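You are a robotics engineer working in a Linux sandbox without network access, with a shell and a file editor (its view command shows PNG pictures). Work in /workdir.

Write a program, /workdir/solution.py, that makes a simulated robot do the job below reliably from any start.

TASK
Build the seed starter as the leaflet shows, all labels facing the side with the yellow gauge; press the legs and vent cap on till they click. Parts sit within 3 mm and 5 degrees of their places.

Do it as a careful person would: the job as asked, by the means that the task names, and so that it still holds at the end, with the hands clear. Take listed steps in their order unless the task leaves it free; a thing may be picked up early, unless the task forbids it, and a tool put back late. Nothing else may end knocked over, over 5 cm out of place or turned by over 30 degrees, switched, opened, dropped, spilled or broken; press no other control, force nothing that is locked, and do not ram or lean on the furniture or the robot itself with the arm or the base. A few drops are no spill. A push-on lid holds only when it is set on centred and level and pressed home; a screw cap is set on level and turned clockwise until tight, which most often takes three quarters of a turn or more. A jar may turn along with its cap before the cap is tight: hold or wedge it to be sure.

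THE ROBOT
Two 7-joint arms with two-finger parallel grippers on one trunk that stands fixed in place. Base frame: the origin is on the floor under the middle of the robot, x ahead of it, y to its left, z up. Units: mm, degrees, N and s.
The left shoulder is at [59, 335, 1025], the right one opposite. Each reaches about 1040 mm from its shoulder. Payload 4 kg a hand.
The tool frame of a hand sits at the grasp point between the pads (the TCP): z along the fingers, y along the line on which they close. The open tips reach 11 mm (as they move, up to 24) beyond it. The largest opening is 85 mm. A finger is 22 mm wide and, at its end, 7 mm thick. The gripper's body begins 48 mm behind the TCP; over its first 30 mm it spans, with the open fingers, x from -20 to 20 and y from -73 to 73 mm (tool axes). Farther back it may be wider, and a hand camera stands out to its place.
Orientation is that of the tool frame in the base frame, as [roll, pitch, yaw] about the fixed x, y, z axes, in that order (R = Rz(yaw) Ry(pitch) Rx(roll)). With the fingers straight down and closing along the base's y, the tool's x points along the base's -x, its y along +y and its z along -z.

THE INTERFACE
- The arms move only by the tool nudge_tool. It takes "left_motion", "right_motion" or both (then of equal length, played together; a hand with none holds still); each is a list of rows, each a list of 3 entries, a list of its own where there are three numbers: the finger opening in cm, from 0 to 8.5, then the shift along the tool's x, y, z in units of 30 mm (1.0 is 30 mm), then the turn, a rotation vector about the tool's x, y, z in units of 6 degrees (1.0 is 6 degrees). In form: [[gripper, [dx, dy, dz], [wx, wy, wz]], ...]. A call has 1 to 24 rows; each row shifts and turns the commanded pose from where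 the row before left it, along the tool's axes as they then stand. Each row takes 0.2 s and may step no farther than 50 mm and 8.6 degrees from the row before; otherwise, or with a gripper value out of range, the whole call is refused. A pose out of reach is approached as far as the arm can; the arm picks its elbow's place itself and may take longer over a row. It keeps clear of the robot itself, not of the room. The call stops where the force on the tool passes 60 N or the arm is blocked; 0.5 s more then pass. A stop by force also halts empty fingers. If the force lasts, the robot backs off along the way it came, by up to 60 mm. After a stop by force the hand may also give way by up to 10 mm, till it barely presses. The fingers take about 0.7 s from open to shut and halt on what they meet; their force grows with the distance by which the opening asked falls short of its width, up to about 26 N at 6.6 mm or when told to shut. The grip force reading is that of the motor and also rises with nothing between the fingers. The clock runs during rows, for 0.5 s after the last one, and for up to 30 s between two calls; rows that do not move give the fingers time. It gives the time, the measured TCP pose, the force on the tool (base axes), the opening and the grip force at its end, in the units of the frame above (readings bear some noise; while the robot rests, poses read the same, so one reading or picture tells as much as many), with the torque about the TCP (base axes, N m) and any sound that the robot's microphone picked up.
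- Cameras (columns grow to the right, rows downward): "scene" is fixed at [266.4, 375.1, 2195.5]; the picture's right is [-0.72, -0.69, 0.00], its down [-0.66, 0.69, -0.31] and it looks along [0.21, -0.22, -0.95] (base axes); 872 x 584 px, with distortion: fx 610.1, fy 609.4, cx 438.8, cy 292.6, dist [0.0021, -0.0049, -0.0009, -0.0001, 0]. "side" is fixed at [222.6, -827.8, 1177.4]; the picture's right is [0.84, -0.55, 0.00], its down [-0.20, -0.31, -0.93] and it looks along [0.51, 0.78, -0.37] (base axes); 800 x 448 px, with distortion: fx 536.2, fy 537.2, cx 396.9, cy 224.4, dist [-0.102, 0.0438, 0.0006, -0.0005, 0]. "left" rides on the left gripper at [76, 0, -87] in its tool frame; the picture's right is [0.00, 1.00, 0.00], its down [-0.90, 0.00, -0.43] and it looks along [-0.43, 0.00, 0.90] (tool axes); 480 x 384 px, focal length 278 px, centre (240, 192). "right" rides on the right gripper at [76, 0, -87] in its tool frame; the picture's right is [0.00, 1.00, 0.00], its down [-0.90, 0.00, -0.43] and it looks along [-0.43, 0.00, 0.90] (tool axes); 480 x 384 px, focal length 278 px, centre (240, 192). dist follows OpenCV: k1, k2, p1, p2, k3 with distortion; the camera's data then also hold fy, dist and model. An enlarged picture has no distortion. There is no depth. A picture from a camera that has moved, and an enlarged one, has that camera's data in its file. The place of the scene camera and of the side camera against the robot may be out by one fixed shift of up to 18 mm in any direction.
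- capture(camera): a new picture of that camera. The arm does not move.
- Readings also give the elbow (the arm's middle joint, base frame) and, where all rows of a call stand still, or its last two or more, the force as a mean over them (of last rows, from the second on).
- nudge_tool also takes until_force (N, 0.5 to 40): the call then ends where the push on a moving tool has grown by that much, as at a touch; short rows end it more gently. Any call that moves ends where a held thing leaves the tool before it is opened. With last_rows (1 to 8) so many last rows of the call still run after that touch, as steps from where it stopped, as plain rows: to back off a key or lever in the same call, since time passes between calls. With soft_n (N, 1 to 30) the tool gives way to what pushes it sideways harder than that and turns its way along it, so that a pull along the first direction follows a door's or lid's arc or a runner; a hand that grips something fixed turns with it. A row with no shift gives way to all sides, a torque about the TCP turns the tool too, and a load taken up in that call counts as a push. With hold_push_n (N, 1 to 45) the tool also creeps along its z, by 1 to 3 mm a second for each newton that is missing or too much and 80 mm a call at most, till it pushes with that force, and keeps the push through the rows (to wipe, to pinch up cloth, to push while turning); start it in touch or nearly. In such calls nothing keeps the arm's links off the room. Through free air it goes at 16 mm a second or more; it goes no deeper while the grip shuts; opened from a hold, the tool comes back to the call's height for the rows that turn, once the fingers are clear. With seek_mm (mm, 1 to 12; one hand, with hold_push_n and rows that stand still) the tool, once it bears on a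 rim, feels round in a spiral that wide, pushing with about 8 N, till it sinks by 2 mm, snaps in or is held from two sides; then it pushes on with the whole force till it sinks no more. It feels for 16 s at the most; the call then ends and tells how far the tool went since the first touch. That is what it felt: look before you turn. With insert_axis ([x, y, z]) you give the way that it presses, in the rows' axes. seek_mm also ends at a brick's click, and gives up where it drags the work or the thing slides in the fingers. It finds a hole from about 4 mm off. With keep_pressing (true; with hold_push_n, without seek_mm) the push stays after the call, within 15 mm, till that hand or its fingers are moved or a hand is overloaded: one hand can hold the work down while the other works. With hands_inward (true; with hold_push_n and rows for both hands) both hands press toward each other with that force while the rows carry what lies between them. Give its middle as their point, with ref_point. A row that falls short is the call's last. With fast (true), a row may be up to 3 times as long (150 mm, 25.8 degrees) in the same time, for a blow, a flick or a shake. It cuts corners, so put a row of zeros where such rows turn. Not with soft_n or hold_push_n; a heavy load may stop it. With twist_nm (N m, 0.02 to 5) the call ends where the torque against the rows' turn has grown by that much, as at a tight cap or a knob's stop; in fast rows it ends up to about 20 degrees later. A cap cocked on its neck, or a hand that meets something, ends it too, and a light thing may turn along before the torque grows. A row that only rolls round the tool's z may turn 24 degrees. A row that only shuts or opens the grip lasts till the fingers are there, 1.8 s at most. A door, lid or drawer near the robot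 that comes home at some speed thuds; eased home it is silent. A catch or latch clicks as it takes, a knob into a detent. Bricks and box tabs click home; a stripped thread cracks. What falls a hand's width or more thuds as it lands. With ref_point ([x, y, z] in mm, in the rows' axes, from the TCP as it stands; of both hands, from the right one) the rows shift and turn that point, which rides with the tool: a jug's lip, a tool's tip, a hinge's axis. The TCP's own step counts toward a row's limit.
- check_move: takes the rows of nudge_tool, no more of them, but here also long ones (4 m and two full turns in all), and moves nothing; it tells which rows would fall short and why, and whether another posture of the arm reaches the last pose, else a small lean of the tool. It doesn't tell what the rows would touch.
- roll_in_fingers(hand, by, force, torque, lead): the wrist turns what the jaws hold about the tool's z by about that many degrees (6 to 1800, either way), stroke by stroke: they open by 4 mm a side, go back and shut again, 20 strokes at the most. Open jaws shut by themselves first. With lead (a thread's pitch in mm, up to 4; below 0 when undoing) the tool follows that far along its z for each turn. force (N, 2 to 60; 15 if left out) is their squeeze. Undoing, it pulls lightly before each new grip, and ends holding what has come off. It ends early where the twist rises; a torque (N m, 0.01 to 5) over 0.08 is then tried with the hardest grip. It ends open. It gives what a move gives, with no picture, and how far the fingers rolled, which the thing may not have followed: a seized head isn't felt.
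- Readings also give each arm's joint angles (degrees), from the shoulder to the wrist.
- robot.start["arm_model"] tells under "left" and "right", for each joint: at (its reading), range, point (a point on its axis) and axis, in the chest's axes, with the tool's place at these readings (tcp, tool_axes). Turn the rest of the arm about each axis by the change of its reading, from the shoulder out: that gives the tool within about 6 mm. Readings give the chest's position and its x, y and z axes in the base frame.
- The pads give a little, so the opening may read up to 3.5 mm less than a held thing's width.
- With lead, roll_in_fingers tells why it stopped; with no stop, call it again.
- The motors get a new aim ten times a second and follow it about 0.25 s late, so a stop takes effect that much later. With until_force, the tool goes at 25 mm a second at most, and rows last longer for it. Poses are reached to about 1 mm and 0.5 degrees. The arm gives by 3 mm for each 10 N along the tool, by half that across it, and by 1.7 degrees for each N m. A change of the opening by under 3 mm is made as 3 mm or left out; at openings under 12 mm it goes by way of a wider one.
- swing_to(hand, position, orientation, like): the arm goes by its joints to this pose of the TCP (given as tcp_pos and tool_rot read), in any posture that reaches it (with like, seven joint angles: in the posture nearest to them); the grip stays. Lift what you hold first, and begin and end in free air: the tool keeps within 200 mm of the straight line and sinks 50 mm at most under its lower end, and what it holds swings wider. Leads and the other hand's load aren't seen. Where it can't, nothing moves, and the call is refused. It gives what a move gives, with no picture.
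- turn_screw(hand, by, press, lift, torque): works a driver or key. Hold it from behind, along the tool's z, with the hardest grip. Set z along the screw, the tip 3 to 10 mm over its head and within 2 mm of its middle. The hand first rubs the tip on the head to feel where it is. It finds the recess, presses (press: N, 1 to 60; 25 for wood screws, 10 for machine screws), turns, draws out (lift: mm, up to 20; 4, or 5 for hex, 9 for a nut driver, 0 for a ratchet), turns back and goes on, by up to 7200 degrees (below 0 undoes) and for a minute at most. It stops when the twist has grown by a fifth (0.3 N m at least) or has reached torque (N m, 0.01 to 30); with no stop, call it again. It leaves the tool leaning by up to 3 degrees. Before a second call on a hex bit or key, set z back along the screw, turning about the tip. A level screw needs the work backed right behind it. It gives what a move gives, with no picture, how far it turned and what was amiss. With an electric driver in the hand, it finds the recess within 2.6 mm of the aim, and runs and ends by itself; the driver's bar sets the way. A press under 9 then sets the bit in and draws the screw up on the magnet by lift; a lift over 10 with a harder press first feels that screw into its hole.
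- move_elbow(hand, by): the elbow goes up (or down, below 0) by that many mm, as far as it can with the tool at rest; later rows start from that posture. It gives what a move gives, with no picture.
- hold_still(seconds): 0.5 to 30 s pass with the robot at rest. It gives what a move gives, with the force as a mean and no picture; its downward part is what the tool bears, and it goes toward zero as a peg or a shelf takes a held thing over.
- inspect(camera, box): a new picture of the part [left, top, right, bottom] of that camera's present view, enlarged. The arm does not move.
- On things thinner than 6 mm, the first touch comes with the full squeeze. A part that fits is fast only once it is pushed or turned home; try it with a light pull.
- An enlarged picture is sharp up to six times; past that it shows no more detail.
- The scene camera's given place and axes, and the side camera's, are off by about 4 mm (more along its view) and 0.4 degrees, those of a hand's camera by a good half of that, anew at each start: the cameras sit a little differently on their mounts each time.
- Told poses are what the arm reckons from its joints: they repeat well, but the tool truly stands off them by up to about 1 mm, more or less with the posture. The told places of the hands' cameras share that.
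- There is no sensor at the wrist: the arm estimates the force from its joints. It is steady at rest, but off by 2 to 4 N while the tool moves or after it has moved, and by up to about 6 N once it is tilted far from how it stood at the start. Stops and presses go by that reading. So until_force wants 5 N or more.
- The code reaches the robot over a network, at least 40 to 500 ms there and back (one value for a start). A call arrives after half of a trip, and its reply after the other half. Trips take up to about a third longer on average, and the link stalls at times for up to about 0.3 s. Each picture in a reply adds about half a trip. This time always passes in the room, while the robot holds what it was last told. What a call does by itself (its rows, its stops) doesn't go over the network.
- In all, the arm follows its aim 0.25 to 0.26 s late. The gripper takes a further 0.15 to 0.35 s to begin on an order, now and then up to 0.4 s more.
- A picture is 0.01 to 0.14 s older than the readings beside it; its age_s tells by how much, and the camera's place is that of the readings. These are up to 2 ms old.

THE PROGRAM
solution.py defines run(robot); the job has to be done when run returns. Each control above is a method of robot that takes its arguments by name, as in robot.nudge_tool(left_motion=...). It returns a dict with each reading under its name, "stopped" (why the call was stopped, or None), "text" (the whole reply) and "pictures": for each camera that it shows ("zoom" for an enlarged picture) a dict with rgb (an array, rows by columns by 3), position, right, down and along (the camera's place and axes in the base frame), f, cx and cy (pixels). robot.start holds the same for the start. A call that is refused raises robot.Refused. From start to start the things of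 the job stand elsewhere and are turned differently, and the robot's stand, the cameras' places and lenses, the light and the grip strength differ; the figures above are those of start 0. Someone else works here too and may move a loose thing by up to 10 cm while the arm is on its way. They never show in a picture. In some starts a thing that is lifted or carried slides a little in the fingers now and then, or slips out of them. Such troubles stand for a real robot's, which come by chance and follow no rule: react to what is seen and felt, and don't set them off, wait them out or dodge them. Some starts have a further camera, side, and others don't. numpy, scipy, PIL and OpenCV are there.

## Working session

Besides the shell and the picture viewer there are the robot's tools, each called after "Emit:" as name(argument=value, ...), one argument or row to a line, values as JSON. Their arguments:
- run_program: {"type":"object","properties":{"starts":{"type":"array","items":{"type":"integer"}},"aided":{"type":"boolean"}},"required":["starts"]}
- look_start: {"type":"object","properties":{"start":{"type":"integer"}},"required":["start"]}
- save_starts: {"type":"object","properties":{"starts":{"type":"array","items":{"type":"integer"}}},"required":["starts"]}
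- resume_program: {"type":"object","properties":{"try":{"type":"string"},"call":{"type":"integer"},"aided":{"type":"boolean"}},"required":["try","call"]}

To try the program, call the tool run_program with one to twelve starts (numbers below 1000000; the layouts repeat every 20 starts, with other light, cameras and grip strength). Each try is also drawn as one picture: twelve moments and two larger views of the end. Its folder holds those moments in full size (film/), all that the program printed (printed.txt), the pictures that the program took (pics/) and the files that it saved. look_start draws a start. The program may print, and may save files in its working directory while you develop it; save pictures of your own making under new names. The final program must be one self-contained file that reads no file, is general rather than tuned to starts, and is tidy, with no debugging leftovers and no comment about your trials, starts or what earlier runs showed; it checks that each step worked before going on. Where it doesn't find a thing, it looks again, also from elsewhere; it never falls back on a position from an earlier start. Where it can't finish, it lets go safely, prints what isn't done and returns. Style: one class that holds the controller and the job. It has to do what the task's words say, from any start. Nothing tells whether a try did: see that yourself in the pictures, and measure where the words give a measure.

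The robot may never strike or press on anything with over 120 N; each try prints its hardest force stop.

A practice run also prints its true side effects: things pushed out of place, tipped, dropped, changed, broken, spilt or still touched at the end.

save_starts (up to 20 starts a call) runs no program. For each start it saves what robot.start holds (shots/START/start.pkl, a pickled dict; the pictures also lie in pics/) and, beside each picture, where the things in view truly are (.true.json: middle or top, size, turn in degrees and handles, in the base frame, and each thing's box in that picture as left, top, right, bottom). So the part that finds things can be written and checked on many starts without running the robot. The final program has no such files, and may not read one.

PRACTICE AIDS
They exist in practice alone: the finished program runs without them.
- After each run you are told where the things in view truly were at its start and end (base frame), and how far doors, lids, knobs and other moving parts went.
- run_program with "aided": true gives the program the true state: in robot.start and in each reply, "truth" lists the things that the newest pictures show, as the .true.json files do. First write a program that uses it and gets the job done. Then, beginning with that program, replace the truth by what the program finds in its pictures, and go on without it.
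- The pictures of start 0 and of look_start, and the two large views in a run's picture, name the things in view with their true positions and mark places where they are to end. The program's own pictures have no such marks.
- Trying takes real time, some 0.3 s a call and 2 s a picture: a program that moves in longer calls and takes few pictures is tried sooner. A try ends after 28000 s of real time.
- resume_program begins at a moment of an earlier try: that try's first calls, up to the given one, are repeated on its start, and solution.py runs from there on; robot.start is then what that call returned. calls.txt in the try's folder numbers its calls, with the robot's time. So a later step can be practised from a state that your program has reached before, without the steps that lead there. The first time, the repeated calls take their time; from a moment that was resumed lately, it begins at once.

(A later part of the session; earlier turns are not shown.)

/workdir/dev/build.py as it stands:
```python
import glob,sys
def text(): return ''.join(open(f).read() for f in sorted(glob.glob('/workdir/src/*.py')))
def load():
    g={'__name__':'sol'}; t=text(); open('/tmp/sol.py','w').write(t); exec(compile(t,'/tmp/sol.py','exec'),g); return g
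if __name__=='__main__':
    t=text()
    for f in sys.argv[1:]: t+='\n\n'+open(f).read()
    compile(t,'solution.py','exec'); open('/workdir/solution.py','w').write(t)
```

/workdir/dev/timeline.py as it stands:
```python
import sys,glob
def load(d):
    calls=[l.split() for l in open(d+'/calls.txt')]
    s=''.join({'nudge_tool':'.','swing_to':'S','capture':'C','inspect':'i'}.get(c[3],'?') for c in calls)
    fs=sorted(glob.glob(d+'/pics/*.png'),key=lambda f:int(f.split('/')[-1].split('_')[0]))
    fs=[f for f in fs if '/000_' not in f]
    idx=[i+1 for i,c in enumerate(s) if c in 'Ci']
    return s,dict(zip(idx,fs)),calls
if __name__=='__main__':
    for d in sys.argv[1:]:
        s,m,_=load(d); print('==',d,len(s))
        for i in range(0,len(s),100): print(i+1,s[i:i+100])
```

Emit:
run_program(
  starts=[104,105,106,107,108,109,110,111,112,113,114,115],
)

```text
start 104: the program ran to its end; ended at 1018 s after 528 calls; force stops 0; side effects: none; picture: runs/051_start104/film.png
truly, at the start (base frame, mm): pot deck middle [703.0, -221.0, 760.0], turned 103.0 degrees; sown pot middle [448.0, 363.0, 770.0], turned -171.0 degrees; sown pot middle [588.0, 356.0, 770.0], turned -9.0 degrees; sown pot middle [457.0, 89.0, 770.0], turned 2.0 degrees; sown pot middle [471.0, 527.0, 770.0], turned -15.0 degrees; sown pot middle [492.0, 450.0, 770.0], turned -170.0 degrees; sown pot middle [599.0, 667.0, 770.0], turned -3.0 degrees; red pot label middle [527.0, -227.0, 786.0], turned -95.0 degrees; yellow pot label middle [536.0, -113.0, 786.0], turned -95.0 degrees; blue pot label middle [530.0, -189.0, 786.0], turned -95.0 degrees; red pot label middle [533.0, -151.0, 786.0], turned -95.0 degrees; yellow pot label middle [524.0, -265.0,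 786.0], turned -95.0 degrees; blue pot label middle [521.0, -302.0, 786.0], turned -95.0 degrees; humidity dome middle [717.0, 397.0, 794.0], turned -86.0 degrees; deck leg middle [815.0, -18.0, 748.0], turned -25.0 degrees; deck leg middle [498.0, -381.0, 748.0], turned 95.0 degrees
truly, at the end (base frame, mm): pot deck middle [616.0, 120.0, 791.0], turned -90.0 degrees; sown pot middle [652.0, 61.0, 774.0], turned 90.0 degrees; sown pot middle [651.0, 180.0, 774.0], turned -90.0 degrees; sown pot middle [651.0, 120.0, 774.0], turned -90.0 degrees; sown pot middle [579.0, 120.0, 774.0], turned -90.0 degrees; sown pot middle [579.0, 180.0, 774.0], turned 90.0 degrees; sown pot middle [580.0, 61.0, 774.0], turned -90.0 degrees; red pot label middle [579.0, 181.0, 812.0], turned -90.0 degrees; yellow pot label middle [652.0, 119.0, 812.0], turned -90.0 degrees; blue pot label middle [651.0, 60.0, 812.0], turned -89.0 degrees; red pot label middle [651.0, 179.0, 812.0], turned -90.0 degrees; yellow pot label middle [579.0, 120.0, 812.0], turned -90.0 degrees; blue pot label middle [580.0, 61.0, 812.0], turned -89.0 degrees; humidity dome middle [617.0, 119.0, 845.0], turned -90.0 degrees; deck leg middle [666.0, 18.0, 769.0], turned 1.0 degrees; deck leg middle [565.0, 222.0, 769.0], turned -1.0 degrees

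start 105: the program ran to its end; ended at 938 s after 506 calls; force stops 0; side effects: none; picture: runs/051_start105/film.png
truly, at the start (base frame, mm): pot deck middle [682.0, -401.0, 759.0], turned -112.0 degrees; sown pot middle [443.0, 415.0, 770.0], turned -162.0 degrees; sown pot middle [420.0, 186.0, 770.0], turned 24.0 degrees; sown pot middle [408.0, 72.0, 770.0], turned 90.0 degrees; sown pot middle [642.0, 489.0, 770.0], turned 11.0 degrees; sown pot middle [415.0, 282.0, 770.0], turned -64.0 degrees; sown pot middle [509.0, 211.0, 770.0], turned -55.0 degrees; red pot label middle [477.0, -317.0, 786.0], turned -88.0 degrees; yellow pot label middle [473.0, -203.0, 786.0], turned -88.0 degrees; blue pot label middle [476.0, -279.0, 786.0], turned -88.0 degrees; red pot label middle [474.0, -241.0, 786.0], turned -88.0 degrees; yellow pot label middle [479.0, -355.0, 786.0], turned -88.0 degrees; blue pot label middle [480.0, -393.0, 786.0], turned -88.0 degrees; humidity dome middle [645.0, 282.0, 794.0], turned -90.0 degrees; deck leg middle [453.0, -527.0, 748.0], turned -44.0 degrees; deck leg middle [389.0, -213.0, 748.0], turned 19.0 degrees
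truly, at the end (base frame, mm): pot deck middle [566.0, -29.0, 791.0], turned -90.0 degrees; sown pot middle [529.0, -29.0, 774.0], turned 90.0 degrees; sown pot middle [601.0, -29.0, 774.0], turned -90.0 degrees; sown pot middle [601.0, 31.0, 774.0], turned 90.0 degrees; sown pot middle [529.0, -89.0, 774.0], turned -90.0 degrees; sown pot middle [529.0, 30.0, 774.0], turned -90.0 degrees; sown pot middle [601.0, -89.0, 774.0], turned -90.0 degrees; red pot label middle [529.0, 31.0, 812.0], turned -89.0 degrees; yellow pot label middle [601.0, -29.0, 812.0], turned -89.0 degrees; blue pot label middle [601.0, -89.0, 812.0], turned -89.0 degrees; red pot label middle [601.0, 30.0, 812.0], turned -90.0 degrees; yellow pot label middle [530.0, -30.0, 812.0], turned -89.0 degrees; blue pot label middle [530.0, -89.0, 812.0], turned -90.0 degrees; humidity dome middle [567.0, -31.0, 845.0], turned -90.0 degrees; deck leg middle [516.0, -132.0, 769.0], turned -121.0 degrees; deck leg middle [616.0, -131.0, 769.0], turned 1.0 degrees

start 106: the program ran to its end; ended at 1196 s after 526 calls; force stops 0; side effects: none; picture: runs/051_start106/film.png
truly, at the start (base frame, mm): pot deck middle [692.0, -242.0, 760.0], turned -90.0 degrees; sown pot middle [482.0, 594.0, 770.0], turned 158.0 degrees; sown pot middle [448.0, 464.0, 770.0], turned 79.0 degrees; sown pot middle [437.0, 282.0, 770.0], turned -25.0 degrees; sown pot middle [523.0, 316.0, 770.0], turned -46.0 degrees; sown pot middle [558.0, 470.0, 770.0], turned 107.0 degrees; sown pot middle [451.0, 185.0, 770.0], turned 145.0 degrees; red pot label middle [546.0, -217.0, 786.0], turned -90.0 degrees; yellow pot label middle [546.0, -103.0, 786.0], turned -90.0 degrees; blue pot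 label middle [546.0, -179.0, 786.0], turned -90.0 degrees; red pot label middle [546.0, -141.0, 786.0], turned -90.0 degrees; yellow pot label middle [546.0, -255.0, 786.0], turned -90.0 degrees; blue pot label middle [547.0, -293.0, 786.0], turned -90.0 degrees; humidity dome middle [762.0, 440.0, 794.0], turned -59.0 degrees; deck leg middle [684.0, -441.0, 748.0], turned 122.0 degrees; deck leg middle [428.0, -152.0, 748.0], turned -98.0 degrees
truly, at the end (base frame, mm): pot deck middle [616.0, 71.0, 791.0], turned -90.0 degrees; sown pot middle [580.0, 11.0, 774.0], turned 90.0 degrees; sown pot middle [581.0, 70.0, 774.0], turned -90.0 degrees; sown pot middle [652.0, 11.0, 774.0], turned -90.0 degrees; sown pot middle [653.0, 71.0, 774.0], turned -90.0 degrees; sown pot middle [581.0, 131.0, 774.0], turned 90.0 degrees; sown pot middle [653.0, 130.0, 774.0], turned 90.0 degrees; red pot label middle [581.0, 131.0, 812.0], turned -90.0 degrees; yellow pot label middle [652.0, 70.0, 812.0], turned -90.0 degrees; blue pot label middle [652.0, 11.0, 812.0], turned -90.0 degrees; red pot label middle [652.0, 131.0, 812.0], turned -90.0 degrees; yellow pot label middle [581.0, 71.0, 812.0], turned -91.0 degrees; blue pot label middle [581.0, 12.0, 812.0], turned -89.0 degrees; humidity dome middle [617.0, 70.0, 845.0], turned -90.0 degrees; deck leg middle [566.0, -32.0, 769.0], turned 29.0 degrees; deck leg middle [666.0, 172.0, 769.0], turned 1.0 degrees

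start 107: the program ran to its end; ended at 1001 s after 538 calls; force stops 0; side effects: none; picture: runs/051_start107/film.png
truly, at the start (base frame, mm): pot deck middle [727.0, -307.0, 759.0], turned -92.0 degrees; sown pot middle [444.0, 375.0, 770.0], turned 144.0 degrees; sown pot middle [492.0, 279.0, 770.0], turned -110.0 degrees; sown pot middle [655.0, 270.0, 770.0], turned -82.0 degrees; sown pot middle [539.0, 408.0, 770.0], turned 139.0 degrees; sown pot middle [487.0, 599.0, 770.0], turned -23.0 degrees; sown pot middle [778.0, 186.0, 770.0], turned 109.0 degrees; red pot label middle [575.0, -251.0, 786.0], turned -84.0 degrees; yellow pot label middle [563.0, -138.0, 786.0], turned -84.0 degrees; blue pot label middle [571.0, -214.0, 786.0], turned -84.0 degrees; red pot label middle [567.0, -176.0, 786.0], turned -84.0 degrees; yellow pot label middle [579.0, -289.0, 786.0], turned -84.0 degrees; blue pot label middle [582.0, -327.0, 786.0], turned -84.0 degrees; humidity dome middle [673.0, 491.0, 794.0], turned -86.0 degrees; deck leg middle [457.0, 145.0, 748.0], turned 72.0 degrees; deck leg middle [457.0, 65.0, 748.0], turned 46.0 degrees
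truly, at the end (base frame, mm): pot deck middle [614.0, 70.0, 791.0], turned -90.0 degrees; sown pot middle [578.0, 130.0, 774.0], turned 90.0 degrees; sown pot middle [650.0, 10.0, 774.0], turned 90.0 degrees; sown pot middle [650.0, 131.0, 774.0], turned -90.0 degrees; sown pot middle [578.0, 71.0, 774.0], turned 90.0 degrees; sown pot middle [578.0, 11.0, 774.0], turned -90.0 degrees; sown pot middle [650.0, 70.0, 774.0], turned 90.0 degrees; red pot label middle [578.0, 131.0, 812.0], turned -90.0 degrees; yellow pot label middle [650.0, 71.0, 812.0], turned -90.0 degrees; blue pot label middle [650.0, 10.0, 812.0], turned -91.0 degrees; red pot label middle [650.0, 130.0, 812.0], turned -90.0 degrees; yellow pot label middle [578.0, 72.0, 812.0], turned -90.0 degrees; blue pot label middle [578.0, 12.0, 812.0], turned -90.0 degrees; humidity dome middle [615.0, 69.0, 845.0], turned -90.0 degrees; deck leg middle [664.0, 172.0, 769.0], turned 46.0 degrees; deck leg middle [665.0, -32.0, 769.0], turned 0.0 degrees

start 108: the program ran to its end; ended at 1112 s after 550 calls; force stops 0; side effects: none; picture: runs/051_start108/film.png
truly, at the start (base frame, mm): pot deck middle [721.0, -329.0, 759.0], turned 104.0 degrees; sown pot middle [430.0, 541.0, 770.0], turned -156.0 degrees; sown pot middle [644.0, 277.0, 770.0], turned -155.0 degrees; sown pot middle [471.0, 280.0, 770.0], turned 167.0 degrees; sown pot middle [733.0, 294.0, 770.0], turned -32.0 degrees; sown pot middle [452.0, 409.0, 770.0], turned -12.0 degrees; sown pot middle [737.0, 162.0, 770.0], turned 72.0 degrees; red pot label middle [496.0, -261.0, 786.0], turned -90.0 degrees; yellow pot label middle [496.0, -147.0, 786.0], turned -90.0 degrees; blue pot label middle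 [496.0, -223.0, 786.0], turned -90.0 degrees; red pot label middle [496.0, -185.0, 786.0], turned -90.0 degrees; yellow pot label middle [496.0, -299.0, 786.0], turned -90.0 degrees; blue pot label middle [496.0, -337.0, 786.0], turned -90.0 degrees; humidity dome middle [614.0, 497.0, 794.0], turned -106.0 degrees; deck leg middle [408.0, 123.0, 748.0], turned 164.0 degrees; deck leg middle [538.0, -278.0, 748.0], turned 56.0 degrees
truly, at the end (base frame, mm): pot deck middle [566.0, 71.0, 791.0], turned 90.0 degrees; sown pot middle [530.0, 12.0, 774.0], turned 90.0 degrees; sown pot middle [601.0, 72.0, 774.0], turned 90.0 degrees; sown pot middle [601.0, 12.0, 774.0], turned 90.0 degrees; sown pot middle [529.0, 132.0, 774.0], turned -90.0 degrees; sown pot middle [529.0, 72.0, 774.0], turned -90.0 degrees; sown pot middle [601.0, 132.0, 774.0], turned 90.0 degrees; red pot label middle [530.0, 131.0, 812.0], turned -90.0 degrees; yellow pot label middle [601.0, 72.0, 812.0], turned -90.0 degrees; blue pot label middle [601.0, 12.0, 812.0], turned -90.0 degrees; red pot label middle [601.0, 132.0, 812.0], turned -90.0 degrees; yellow pot label middle [529.0, 73.0, 812.0], turned -92.0 degrees; blue pot label middle [529.0, 12.0, 812.0], turned -90.0 degrees; humidity dome middle [567.0, 72.0, 845.0], turned 90.0 degrees; deck leg middle [616.0, -31.0, 769.0], turned -121.0 degrees; deck leg middle [516.0, 173.0, 769.0], turned -179.0 degrees

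start 109: the program ran to its end; ended at 1236 s after 555 calls; force stops 0; side effects: none; picture: runs/051_start109/film.png
truly, at the start (base frame, mm): pot deck middle [630.0, -303.0, 760.0], turned -99.0 degrees; sown pot middle [537.0, 517.0, 770.0], turned -154.0 degrees; sown pot middle [356.0, 191.0, 770.0], turned 49.0 degrees; sown pot middle [477.0, 227.0, 770.0], turned 79.0 degrees; sown pot middle [419.0, 419.0, 770.0], turned 130.0 degrees; sown pot middle [375.0, 542.0, 770.0], turned -34.0 degrees; sown pot middle [453.0, 309.0, 770.0], turned 100.0 degrees; red pot label middle [445.0, -316.0, 786.0], turned -97.0 degrees; yellow pot label middle [459.0, -203.0, 786.0], turned -97.0 degrees; blue pot label middle [450.0, -279.0, 786.0], turned -97.0 degrees; red pot label middle [455.0, -241.0, 786.0], turned -97.0 degrees; yellow pot label middle [440.0, -354.0, 786.0], turned -97.0 degrees; blue pot label middle [435.0, -392.0, 786.0], turned -97.0 degrees; humidity dome middle [773.0, 373.0, 794.0], turned 40.0 degrees; deck leg middle [344.0, -4.0, 748.0], turned 135.0 degrees; deck leg middle [696.0, -112.0, 748.0], turned -57.0 degrees
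truly, at the end (base frame, mm): pot deck middle [516.0, 19.0, 791.0], turned -90.0 degrees; sown pot middle [480.0, 19.0, 774.0], turned 90.0 degrees; sown pot middle [552.0, 20.0, 774.0], turned 90.0 degrees; sown pot middle [552.0, 80.0, 774.0], turned 90.0 degrees; sown pot middle [480.0, 80.0, 774.0], turned 90.0 degrees; sown pot middle [480.0, -41.0, 774.0], turned -90.0 degrees; sown pot middle [552.0, -40.0, 774.0], turned 90.0 degrees; red pot label middle [481.0, 81.0, 812.0], turned -91.0 degrees; yellow pot label middle [552.0, 21.0, 812.0], turned -90.0 degrees; blue pot label middle [552.0, -41.0, 812.0], turned -90.0 degrees; red pot label middle [552.0, 81.0, 812.0], turned -90.0 degrees; yellow pot label middle [480.0, 19.0, 812.0], turned -90.0 degrees; blue pot label middle [480.0, -41.0, 812.0], turned -90.0 degrees; humidity dome middle [517.0, 18.0, 845.0], turned 90.0 degrees; deck leg middle [566.0, 121.0, 769.0], turned 0.0 degrees; deck leg middle [566.0, -83.0, 769.0], turned 15.0 degrees

start 110: the program ran to its end; ended at 1199 s after 567 calls; force stops 0; side effects: none; picture: runs/051_start110/film.png
truly, at the start (base frame, mm): pot deck middle [751.0, -347.0, 756.0], turned -25.0 degrees; sown pot middle [410.0, 427.0, 770.0], turned -72.0 degrees; sown pot middle [547.0, 345.0, 770.0], turned -137.0 degrees; sown pot middle [396.0, 81.0, 770.0], turned 173.0 degrees; sown pot middle [526.0, 496.0, 770.0], turned 57.0 degrees; sown pot middle [421.0, 225.0, 770.0], turned 25.0 degrees; sown pot middle [512.0, 217.0, 770.0], turned -93.0 degrees; red pot label middle [497.0, -357.0, 786.0], turned -88.0 degrees; yellow pot label middle [492.0, -244.0, 786.0], turned -88.0 degrees; blue pot label middle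 [495.0, -320.0, 786.0], turned -88.0 degrees; red pot label middle [494.0, -282.0, 786.0], turned -88.0 degrees; yellow pot label middle [498.0, -395.0, 786.0], turned -88.0 degrees; blue pot label middle [500.0, -433.0, 786.0], turned -88.0 degrees; humidity dome middle [731.0, 382.0, 794.0], turned -171.0 degrees; deck leg middle [403.0, 9.0, 748.0], turned -75.0 degrees; deck leg middle [475.0, -163.0, 748.0], turned -145.0 degrees
truly, at the end (base frame, mm): pot deck middle [566.0, 20.0, 791.0], turned 90.0 degrees; sown pot middle [530.0, 19.0, 774.0], turned -90.0 degrees; sown pot middle [530.0, 79.0, 774.0], turned 90.0 degrees; sown pot middle [602.0, 20.0, 774.0], turned 90.0 degrees; sown pot middle [530.0, -40.0, 774.0], turned -90.0 degrees; sown pot middle [602.0, -40.0, 774.0], turned -90.0 degrees; sown pot middle [602.0, 80.0, 774.0], turned -90.0 degrees; red pot label middle [529.0, 79.0, 812.0], turned -90.0 degrees; yellow pot label middle [603.0, 20.0, 812.0], turned -90.0 degrees; blue pot label middle [602.0, -39.0, 812.0], turned -90.0 degrees; red pot label middle [602.0, 81.0, 812.0], turned -90.0 degrees; yellow pot label middle [529.0, 19.0, 812.0], turned -90.0 degrees; blue pot label middle [530.0, -40.0, 812.0], turned -89.0 degrees; humidity dome middle [567.0, 19.0, 845.0], turned 90.0 degrees; deck leg middle [616.0, 122.0, 769.0], turned 1.0 degrees; deck leg middle [516.0, -82.0, 769.0], turned 14.0 degrees

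start 111: the program ran to its end; ended at 1172 s after 571 calls; force stops 0; side effects: none; picture: runs/051_start111/film.png
truly, at the start (base frame, mm): pot deck middle [748.0, -326.0, 760.0], turned 44.0 degrees; sown pot middle [480.0, 583.0, 770.0], turned -85.0 degrees; sown pot middle [543.0, 378.0, 770.0], turned 174.0 degrees; sown pot middle [492.0, 488.0, 770.0], turned -131.0 degrees; sown pot middle [628.0, 552.0, 770.0], turned -99.0 degrees; sown pot middle [475.0, 266.0, 770.0], turned 83.0 degrees; sown pot middle [546.0, 283.0, 770.0], turned -85.0 degrees; red pot label middle [546.0, -261.0, 786.0], turned -90.0 degrees; yellow pot label middle [546.0, -147.0, 786.0], turned -90.0 degrees; blue pot label middle [546.0, -223.0, 786.0], turned -90.0 degrees; red pot label middle [546.0, -185.0, 786.0], turned -90.0 degrees; yellow pot label middle [546.0, -299.0, 786.0], turned -90.0 degrees; blue pot label middle [546.0, -337.0, 786.0], turned -90.0 degrees; humidity dome middle [712.0, 366.0, 794.0], turned -80.0 degrees; deck leg middle [451.0, -339.0, 748.0], turned 110.0 degrees; deck leg middle [494.0, -338.0, 748.0], turned -92.0 degrees
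truly, at the end (base frame, mm): pot deck middle [616.0, 71.0, 791.0], turned 90.0 degrees; sown pot middle [579.0, 10.0, 774.0], turned 90.0 degrees; sown pot middle [651.0, 10.0, 774.0], turned 90.0 degrees; sown pot middle [580.0, 130.0, 774.0], turned 90.0 degrees; sown pot middle [579.0, 70.0, 774.0], turned 90.0 degrees; sown pot middle [651.0, 70.0, 774.0], turned 90.0 degrees; sown pot middle [651.0, 130.0, 774.0], turned -90.0 degrees; red pot label middle [579.0, 131.0, 812.0], turned -90.0 degrees; yellow pot label middle [651.0, 70.0, 812.0], turned -90.0 degrees; blue pot label middle [651.0, 10.0, 812.0], turned -90.0 degrees; red pot label middle [651.0, 129.0, 812.0], turned -90.0 degrees; yellow pot label middle [579.0, 70.0, 812.0], turned -90.0 degrees; blue pot label middle [579.0, 10.0, 812.0], turned -90.0 degrees; humidity dome middle [617.0, 71.0, 845.0], turned -90.0 degrees; deck leg middle [666.0, 172.0, 769.0], turned 30.0 degrees; deck leg middle [566.0, -32.0, 769.0], turned -14.0 degrees

start 112: the program ran to its end; ended at 1146 s after 549 calls; force stops 0; side effects: none; picture: runs/051_start112/film.png
truly, at the start (base frame, mm): pot deck middle [862.0, -175.0, 760.0], turned -86.0 degrees; sown pot middle [556.0, 519.0, 770.0], turned 129.0 degrees; sown pot middle [555.0, 432.0, 770.0], turned -82.0 degrees; sown pot middle [562.0, 300.0, 770.0], turned -28.0 degrees; sown pot middle [642.0, 532.0, 770.0], turned -110.0 degrees; sown pot middle [644.0, 443.0, 770.0], turned -55.0 degrees; sown pot middle [658.0, 352.0, 770.0], turned -84.0 degrees; red pot label middle [642.0, -169.0, 786.0], turned -98.0 degrees; yellow pot label middle [657.0, -56.0, 786.0], turned -98.0 degrees; blue pot label middle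 [647.0, -132.0, 786.0], turned -98.0 degrees; red pot label middle [652.0, -94.0, 786.0], turned -98.0 degrees; yellow pot label middle [636.0, -207.0, 786.0], turned -98.0 degrees; blue pot label middle [631.0, -245.0, 786.0], turned -98.0 degrees; humidity dome middle [784.0, 476.0, 794.0], turned -91.0 degrees; deck leg middle [733.0, -388.0, 748.0], turned -19.0 degrees; deck leg middle [542.0, -61.0, 748.0], turned -40.0 degrees
truly, at the end (base frame, mm): pot deck middle [715.0, 119.0, 791.0], turned -90.0 degrees; sown pot middle [678.0, 119.0, 774.0], turned 90.0 degrees; sown pot middle [679.0, 179.0, 774.0], turned -90.0 degrees; sown pot middle [750.0, 118.0, 774.0], turned 89.0 degrees; sown pot middle [678.0, 59.0, 774.0], turned 89.0 degrees; sown pot middle [750.0, 58.0, 774.0], turned -90.0 degrees; sown pot middle [751.0, 178.0, 774.0], turned -91.0 degrees; red pot label middle [678.0, 179.0, 812.0], turned -90.0 degrees; yellow pot label middle [750.0, 118.0, 812.0], turned -91.0 degrees; blue pot label middle [750.0, 58.0, 812.0], turned -90.0 degrees; red pot label middle [751.0, 179.0, 812.0], turned -91.0 degrees; yellow pot label middle [678.0, 119.0, 812.0], turned -90.0 degrees; blue pot label middle [678.0, 58.0, 812.0], turned -90.0 degrees; humidity dome middle [717.0, 120.0, 845.0], turned -90.0 degrees; deck leg middle [666.0, 222.0, 769.0], turned -2.0 degrees; deck leg middle [766.0, 221.0, 769.0], turned -29.0 degrees

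start 113: the program ran to its end; ended at 1332 s after 627 calls; force stops 0; side effects: none; picture: runs/051_start113/film.png
truly, at the start (base frame, mm): pot deck middle [872.0, -328.0, 760.0], turned -41.0 degrees; sown pot middle [633.0, 467.0, 770.0], turned 4.0 degrees; sown pot middle [547.0, 368.0, 770.0], turned -91.0 degrees; sown pot middle [646.0, 281.0, 770.0], turned 19.0 degrees; sown pot middle [772.0, 292.0, 770.0], turned -167.0 degrees; sown pot middle [561.0, 558.0, 770.0], turned 42.0 degrees; sown pot middle [563.0, 149.0, 770.0], turned -63.0 degrees; red pot label middle [644.0, -274.0, 786.0], turned -89.0 degrees; yellow pot label middle [642.0, -160.0, 786.0], turned -89.0 degrees; blue pot label middle [643.0, -236.0, 786.0], turned -89.0 degrees; red pot label middle [642.0, -198.0, 786.0], turned -89.0 degrees; yellow pot label middle [645.0, -312.0, 786.0], turned -89.0 degrees; blue pot label middle [646.0, -350.0, 786.0], turned -89.0 degrees; humidity dome middle [837.0, 462.0, 794.0], turned 91.0 degrees; deck leg middle [544.0, -90.0, 748.0], turned 118.0 degrees; deck leg middle [544.0, 59.0, 748.0], turned -159.0 degrees
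truly, at the end (base frame, mm): pot deck middle [716.0, 71.0, 791.0], turned 90.0 degrees; sown pot middle [679.0, 71.0, 774.0], turned -90.0 degrees; sown pot middle [679.0, 131.0, 774.0], turned 89.0 degrees; sown pot middle [751.0, 130.0, 774.0], turned 89.0 degrees; sown pot middle [750.0, 10.0, 774.0], turned 90.0 degrees; sown pot middle [678.0, 11.0, 774.0], turned -90.0 degrees; sown pot middle [751.0, 70.0, 774.0], turned -90.0 degrees; red pot label middle [679.0, 132.0, 812.0], turned -91.0 degrees; yellow pot label middle [751.0, 71.0, 812.0], turned -90.0 degrees; blue pot label middle [751.0, 10.0, 812.0], turned -90.0 degrees; red pot label middle [752.0, 130.0, 812.0], turned -91.0 degrees; yellow pot label middle [679.0, 71.0, 812.0], turned -90.0 degrees; blue pot label middle [678.0, 11.0, 812.0], turned -90.0 degrees; humidity dome middle [717.0, 71.0, 845.0], turned 90.0 degrees; deck leg middle [764.0, -32.0, 769.0], turned 0.0 degrees; deck leg middle [664.0, -31.0, 769.0], turned -95.0 degrees

start 114: the program ran to its end; ended at 1284 s after 629 calls; force stops 0; side effects: none; picture: runs/051_start114/film.png
truly, at the start (base frame, mm): pot deck middle [773.0, -480.0, 760.0], turned -77.0 degrees; sown pot middle [580.0, 378.0, 770.0], turned 83.0 degrees; sown pot middle [497.0, 33.0, 770.0], turned 42.0 degrees; sown pot middle [520.0, 132.0, 770.0], turned -179.0 degrees; sown pot middle [598.0, 126.0, 770.0], turned -162.0 degrees; sown pot middle [559.0, 218.0, 770.0], turned -110.0 degrees; sown pot middle [833.0, 66.0, 770.0], turned -125.0 degrees; red pot label middle [603.0, -438.0, 786.0], turned -93.0 degrees; yellow pot label middle [610.0, -324.0, 786.0], turned -93.0 degrees; blue pot label middle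 [605.0, -400.0, 786.0], turned -93.0 degrees; red pot label middle [608.0, -362.0, 786.0], turned -93.0 degrees; yellow pot label middle [601.0, -476.0, 786.0], turned -93.0 degrees; blue pot label middle [599.0, -513.0, 786.0], turned -93.0 degrees; humidity dome middle [779.0, 275.0, 794.0], turned -53.0 degrees; deck leg middle [813.0, -63.0, 748.0], turned -160.0 degrees; deck leg middle [500.0, -236.0, 748.0], turned 4.0 degrees
truly, at the end (base frame, mm): pot deck middle [665.0, -82.0, 791.0], turned 90.0 degrees; sown pot middle [629.0, -141.0, 774.0], turned -90.0 degrees; sown pot middle [701.0, -81.0, 774.0], turned 90.0 degrees; sown pot middle [701.0, -141.0, 774.0], turned -90.0 degrees; sown pot middle [701.0, -21.0, 774.0], turned -90.0 degrees; sown pot middle [629.0, -21.0, 774.0], turned -90.0 degrees; sown pot middle [629.0, -82.0, 774.0], turned -90.0 degrees; red pot label middle [629.0, -22.0, 812.0], turned -90.0 degrees; yellow pot label middle [701.0, -82.0, 812.0], turned -90.0 degrees; blue pot label middle [700.0, -141.0, 812.0], turned -90.0 degrees; red pot label middle [700.0, -21.0, 812.0], turned -90.0 degrees; yellow pot label middle [629.0, -82.0, 812.0], turned -90.0 degrees; blue pot label middle [629.0, -141.0, 812.0], turned -90.0 degrees; humidity dome middle [667.0, -81.0, 845.0], turned -90.0 degrees; deck leg middle [616.0, -183.0, 769.0], turned -28.0 degrees; deck leg middle [716.0, -182.0, 769.0], turned -3.0 degrees

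start 115: the program ran to its end; ended at 1194 s after 558 calls; force stops 0; side effects: none; picture: runs/051_start115/film.png
truly, at the start (base frame, mm): pot deck middle [817.0, -300.0, 759.0], turned 48.0 degrees; sown pot middle [706.0, 454.0, 770.0], turned -96.0 degrees; sown pot middle [557.0, 134.0, 770.0], turned -91.0 degrees; sown pot middle [563.0, 385.0, 770.0], turned -94.0 degrees; sown pot middle [675.0, 549.0, 770.0], turned -38.0 degrees; sown pot middle [686.0, 343.0, 770.0], turned 141.0 degrees; sown pot middle [635.0, 261.0, 770.0], turned -19.0 degrees; red pot label middle [646.0, -261.0, 786.0], turned -90.0 degrees; yellow pot label middle [646.0, -147.0, 786.0], turned -90.0 degrees; blue pot label middle [646.0, -223.0, 786.0], turned -90.0 degrees; red pot label middle [646.0, -185.0, 786.0], turned -90.0 degrees; yellow pot label middle [646.0, -299.0, 786.0], turned -90.0 degrees; blue pot label middle [646.0, -337.0, 786.0], turned -90.0 degrees; humidity dome middle [862.0, 374.0, 794.0], turned -83.0 degrees; deck leg middle [547.0, 23.0, 748.0], turned 61.0 degrees; deck leg middle [899.0, -73.0, 748.0], turned -43.0 degrees
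truly, at the end (base frame, mm): pot deck middle [716.0, 70.0, 791.0], turned 90.0 degrees; sown pot middle [680.0, 70.0, 774.0], turned 90.0 degrees; sown pot middle [752.0, 69.0, 774.0], turned -90.0 degrees; sown pot middle [680.0, 130.0, 774.0], turned 90.0 degrees; sown pot middle [680.0, 10.0, 774.0], turned -90.0 degrees; sown pot middle [752.0, 10.0, 774.0], turned 90.0 degrees; sown pot middle [752.0, 130.0, 774.0], turned -90.0 degrees; red pot label middle [680.0, 129.0, 812.0], turned -90.0 degrees; yellow pot label middle [752.0, 69.0, 812.0], turned -90.0 degrees; blue pot label middle [752.0, 10.0, 812.0], turned -90.0 degrees; red pot label middle [752.0, 130.0, 812.0], turned -90.0 degrees; yellow pot label middle [681.0, 69.0, 812.0], turned -90.0 degrees; blue pot label middle [680.0, 11.0, 812.0], turned -90.0 degrees; humidity dome middle [717.0, 69.0, 845.0], turned -91.0 degrees; deck leg middle [766.0, -32.0, 769.0], turned -1.0 degrees; deck leg middle [666.0, 172.0, 769.0], turned 58.0 degrees
```

```bash
cd /workdir; for r in runs/051_*; do echo -n "$r: "; cat $r/printed.txt | tr '\n' ' ' | cut -c1-200; echo; done; cat dev/t_capseat.py; ls runs/051_start104 runs/051_start104/film; tail -3 runs/051_start104/calls.txt
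```

```text
runs/051_start104: 
runs/051_start105: 
runs/051_start106: 
runs/051_start107: 
runs/051_start108: 
runs/051_start109: 
runs/051_start110: 
runs/051_start111: 
runs/051_start112: 
runs/051_start113: 
runs/051_start114: 
runs/051_start115: 
import sys,json,numpy as np,cv2
sys.path.insert(0,'/workdir/dev')
import build
from timeline import load
from PIL import Image
g=build.load(); B=g['SeedStarterBuilder']; R=g['Record']
b=B.__new__(B); b.things=[]; b.table=740
tiles=[]
for d in sys.argv[2:]:
    st,m,_=load(d); f=m[max(m)]; j=json.load(open(f[:-3]+'json'))
    rgb=np.array(Image.open(f).convert('RGB'))
    told=np.eye(4); told[:3]=np.c_[j['right'],j['down'],j['along'],j['position']]
    p=R(rgb=cv2.GaussianBlur(rgb.astype(np.float32),(0,0),0.6),focal=np.array([j['f']]*2),centre=np.array([j['cx'],j['cy']])-0.5,camera='left',told=told,pose=told,screens=[])
    z=740+g['DECK_LEVEL']+g['DECK_PLATE']+g['CAP_LEVEL']
    ray=told[:3,:3]@np.r_[((240,192)-p.centre)/p.focal,1]
    pt=told[:3,3]+ray*(z+8-told[2,3])/ray[2]
    pose=g['upright']((*pt[:2],z))
    for sp in ((4,4,6,.5,.5,1),(1.5,1.5,4,.5,.5,1)): pose,sc=b.fit([p],'cap',pose,sp)
    print(d,'foot above seat %.1f'%(pose[2,3]-z),'score %.2f'%sc)
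    im=rgb.copy()
    for dz,c in ((-11,(0,255,0)),(-17,(255,0,0))):
        px=b.project(p,g['carried'](pose,g['ring'](15,dz)))[0]
        for q in px: cv2.circle(im,tuple(int(round(v)) for v in q),1,c,-1)
    cv2.putText(im,d[-3:],(5,20),0,0.7,(255,255,0),2)
    tiles.append(im[:200,80:400])
while len(tiles)%4: tiles.append(tiles[0]*0)
Image.fromarray(np.vstack([np.hstack(tiles[i:i+4]) for i in range(0,len(tiles),4)])).resize((1920,300*len(tiles)//4),Image.LANCZOS).save(sys.argv[1])
runs/051_start104:
calls.txt
film
film.png
pics
printed.txt
solution.py

runs/051_start104/film:
00_0s.png
01_40s.png
02_78s.png
03_122s.png
04_172s.png
05_245s.png
06_349s.png
07_487s.png
08_667s.png
09_780s.png
10_916s.png
11_1018s.png
525 1012.8 s inspect
526 1014.0 s nudge_tool
527 1018.4 s swing_to
```

```bash
cd /workdir && python dev/t_capseat.py /tmp/caps.png runs/051_start1*
```

```text
runs/051_start104 foot above seat -2.4 score 0.96
runs/051_start105 foot above seat 3.6 score 0.95
runs/051_start106 foot above seat 0.7 score 0.96
runs/051_start107 foot above seat 2.1 score 0.96
runs/051_start108 foot above seat 2.7 score 0.99
runs/051_start109 foot above seat 1.0 score 0.99
runs/051_start110 foot above seat -0.4 score 0.97
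runs/051_start111 foot above seat 3.3 score 1.00
runs/051_start112 foot above seat -4.1 score 0.99
runs/051_start113 foot above seat 1.0 score 1.00
runs/051_start114 foot above seat -0.4 score 0.93
runs/051_start115 foot above seat 5.9 score 1.00
```

View /tmp/caps.png

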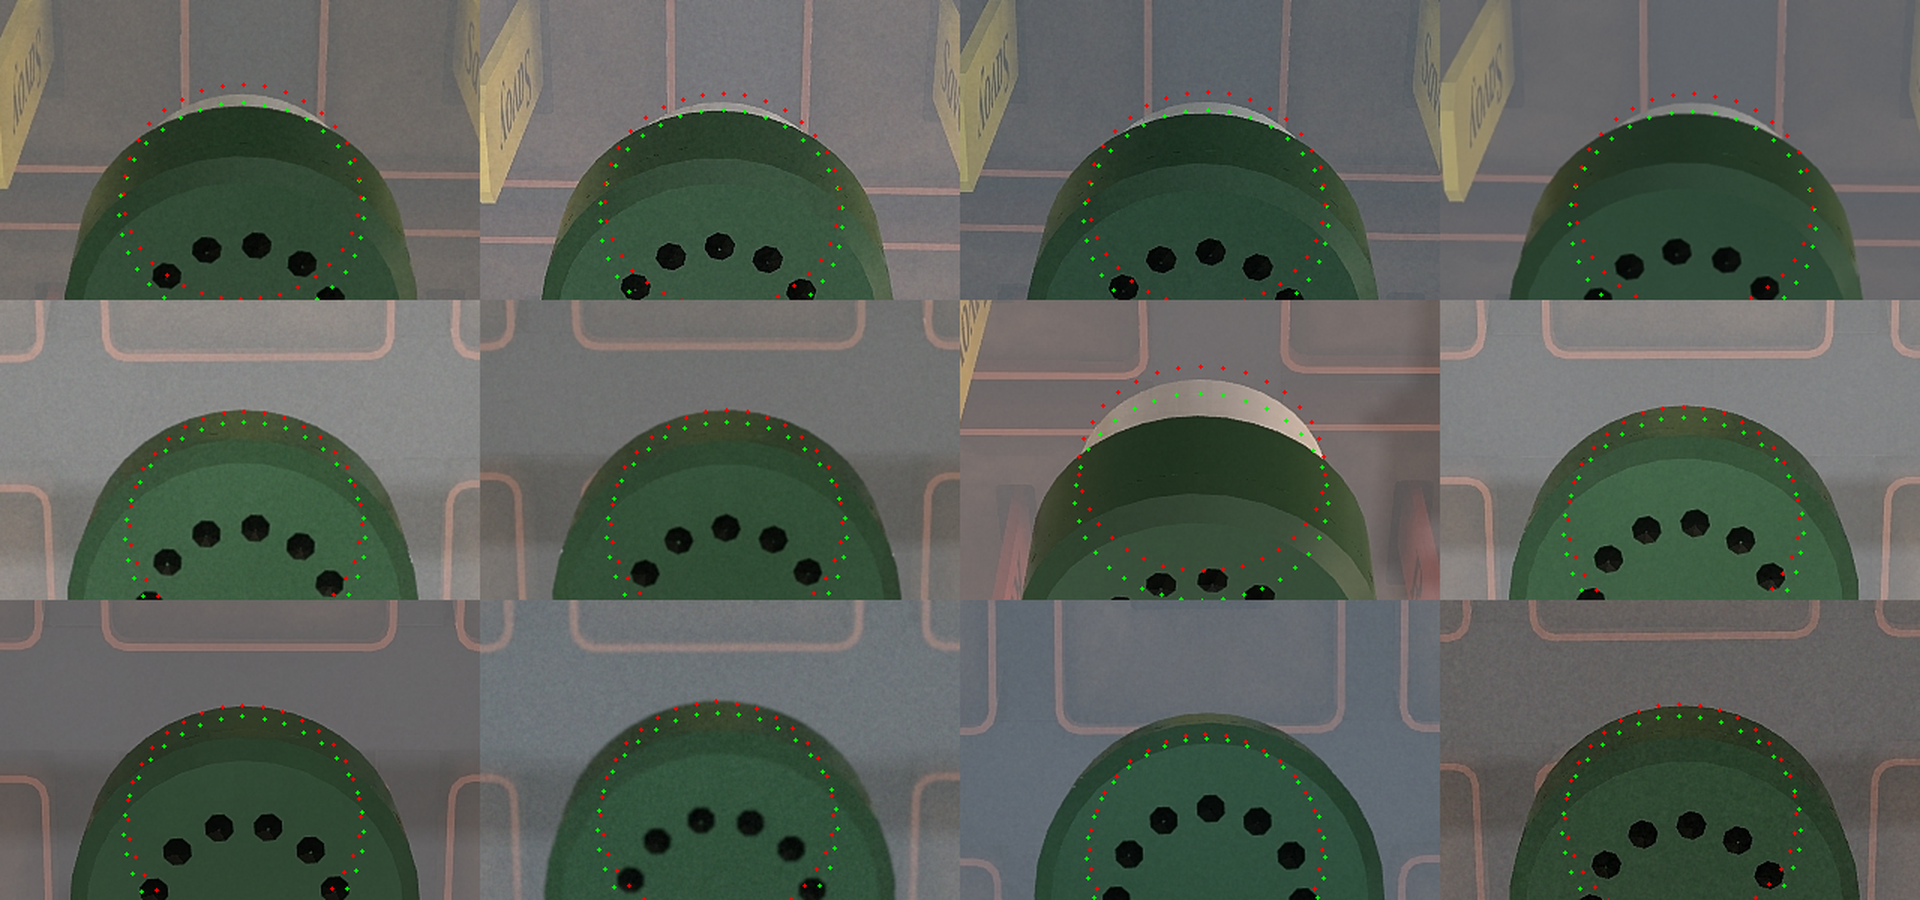

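```bash
cd /workdir && python - <<'EOF'
import glob
for r in sorted(glob.glob('runs/051_*')):
    L=[l.split() for l in open(r+'/calls.txt')]
    s=''.join({'nudge_tool':'n','inspect':'I','capture':'C','swing_to':'S'}.get(l[3],'?') for l in L)
    t=[float(l[1]) for l in L]
    k=[i for i,c in enumerate(s) if c in 'IC']
    a,b=k[-2],k[-1]
    print(r[-3:],s[-34:],' '.join('%.1f'%(t[i]-t[i-1]) for i in range(a+1,b)))
EOF
```

```text
104 nnnnnnnnnInInnnnnnnnIInnnnnnnnnInS 1.9 5.6 1.0 1.1 1.0 0.9 1.2 1.0 2.0
105 nnnnnnnnnInInnnnnnnnIInnnnnnnnnInS 1.7 5.6 1.0 1.0 1.0 0.8 1.2 1.0 1.6
106 InnnnnnnnnInInnnnnnnIInnnnnnnnnInS 2.5 5.8 1.3 1.4 1.4 1.1 1.8 1.4 1.8
107 nnnnnnnnnInInnnnnnnnIInnnnnnnnnInS 1.8 5.5 1.0 0.9 1.0 0.7 1.1 1.0 1.5
108 nnnnnnnnnInInnnnnnnnIInnnnnnnnnInS 1.3 5.3 1.2 1.0 0.8 1.5 1.2 0.7 1.9
109 nnnnnnnnnnInInnnnnnnIInnnnnnnnnInS 1.7 5.9 1.3 1.3 1.3 1.1 1.6 1.2 1.9
110 nnnnnnInnInnnnnnnnICnnnnnnnnnnInnS 1.8 5.6 1.8 1.2 1.1 1.1 1.1 1.7 1.2 1.6
111 nnnnnnnInInnnnnnnnnnIInnnnnnnnnInS 1.4 5.6 1.0 1.1 1.0 0.9 1.2 1.1 1.6
112 InnnnnnnnnInInnnnnnnIInnnnnnnnnInS 1.6 5.8 1.2 1.1 1.4 1.1 1.3 1.2 2.1
113 nnnnnnnnnInInnnnnnnIInnnnnnnnnnInS 1.5 6.2 1.1 1.2 1.2 1.2 0.9 1.4 1.3 1.6
114 nnnnnnnnnInInnnnnnnIInnnnnnnnnnInS 1.6 5.8 1.0 1.1 1.0 1.0 0.8 1.2 1.1 1.4
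115 nnnnnnnnInnInnnnnnnIInnnnnnnnnnInS 1.4 5.8 1.2 1.2 1.2 1.0 2.1 1.3 1.2 2.1
```

```bash
cd /workdir
cat > dev/tail.py <<'EOF'
import glob,sys
for r in sorted(glob.glob('/workdir/runs/%s_*'%sys.argv[1])):
    L=[l.split() for l in open(r+'/calls.txt')]
    s=''.join({'nudge_tool':'n','inspect':'I','capture':'C','swing_to':'S'}.get(l[3],'?') for l in L)
    t=[float(l[1]) for l in L]
    k=[i for i,c in enumerate(s) if c in 'IC']
    a,b=k[-2],k[-1]
    print(r[-3:],s[-34:],' '.join('%.1f'%(t[i]-t[i-1]) for i in range(a+1,b)),'|',open(r+'/printed.txt').read().strip()[:200])
EOF
cmp solution.py dev/solution_final4.py && echo same
```

```text
same
```

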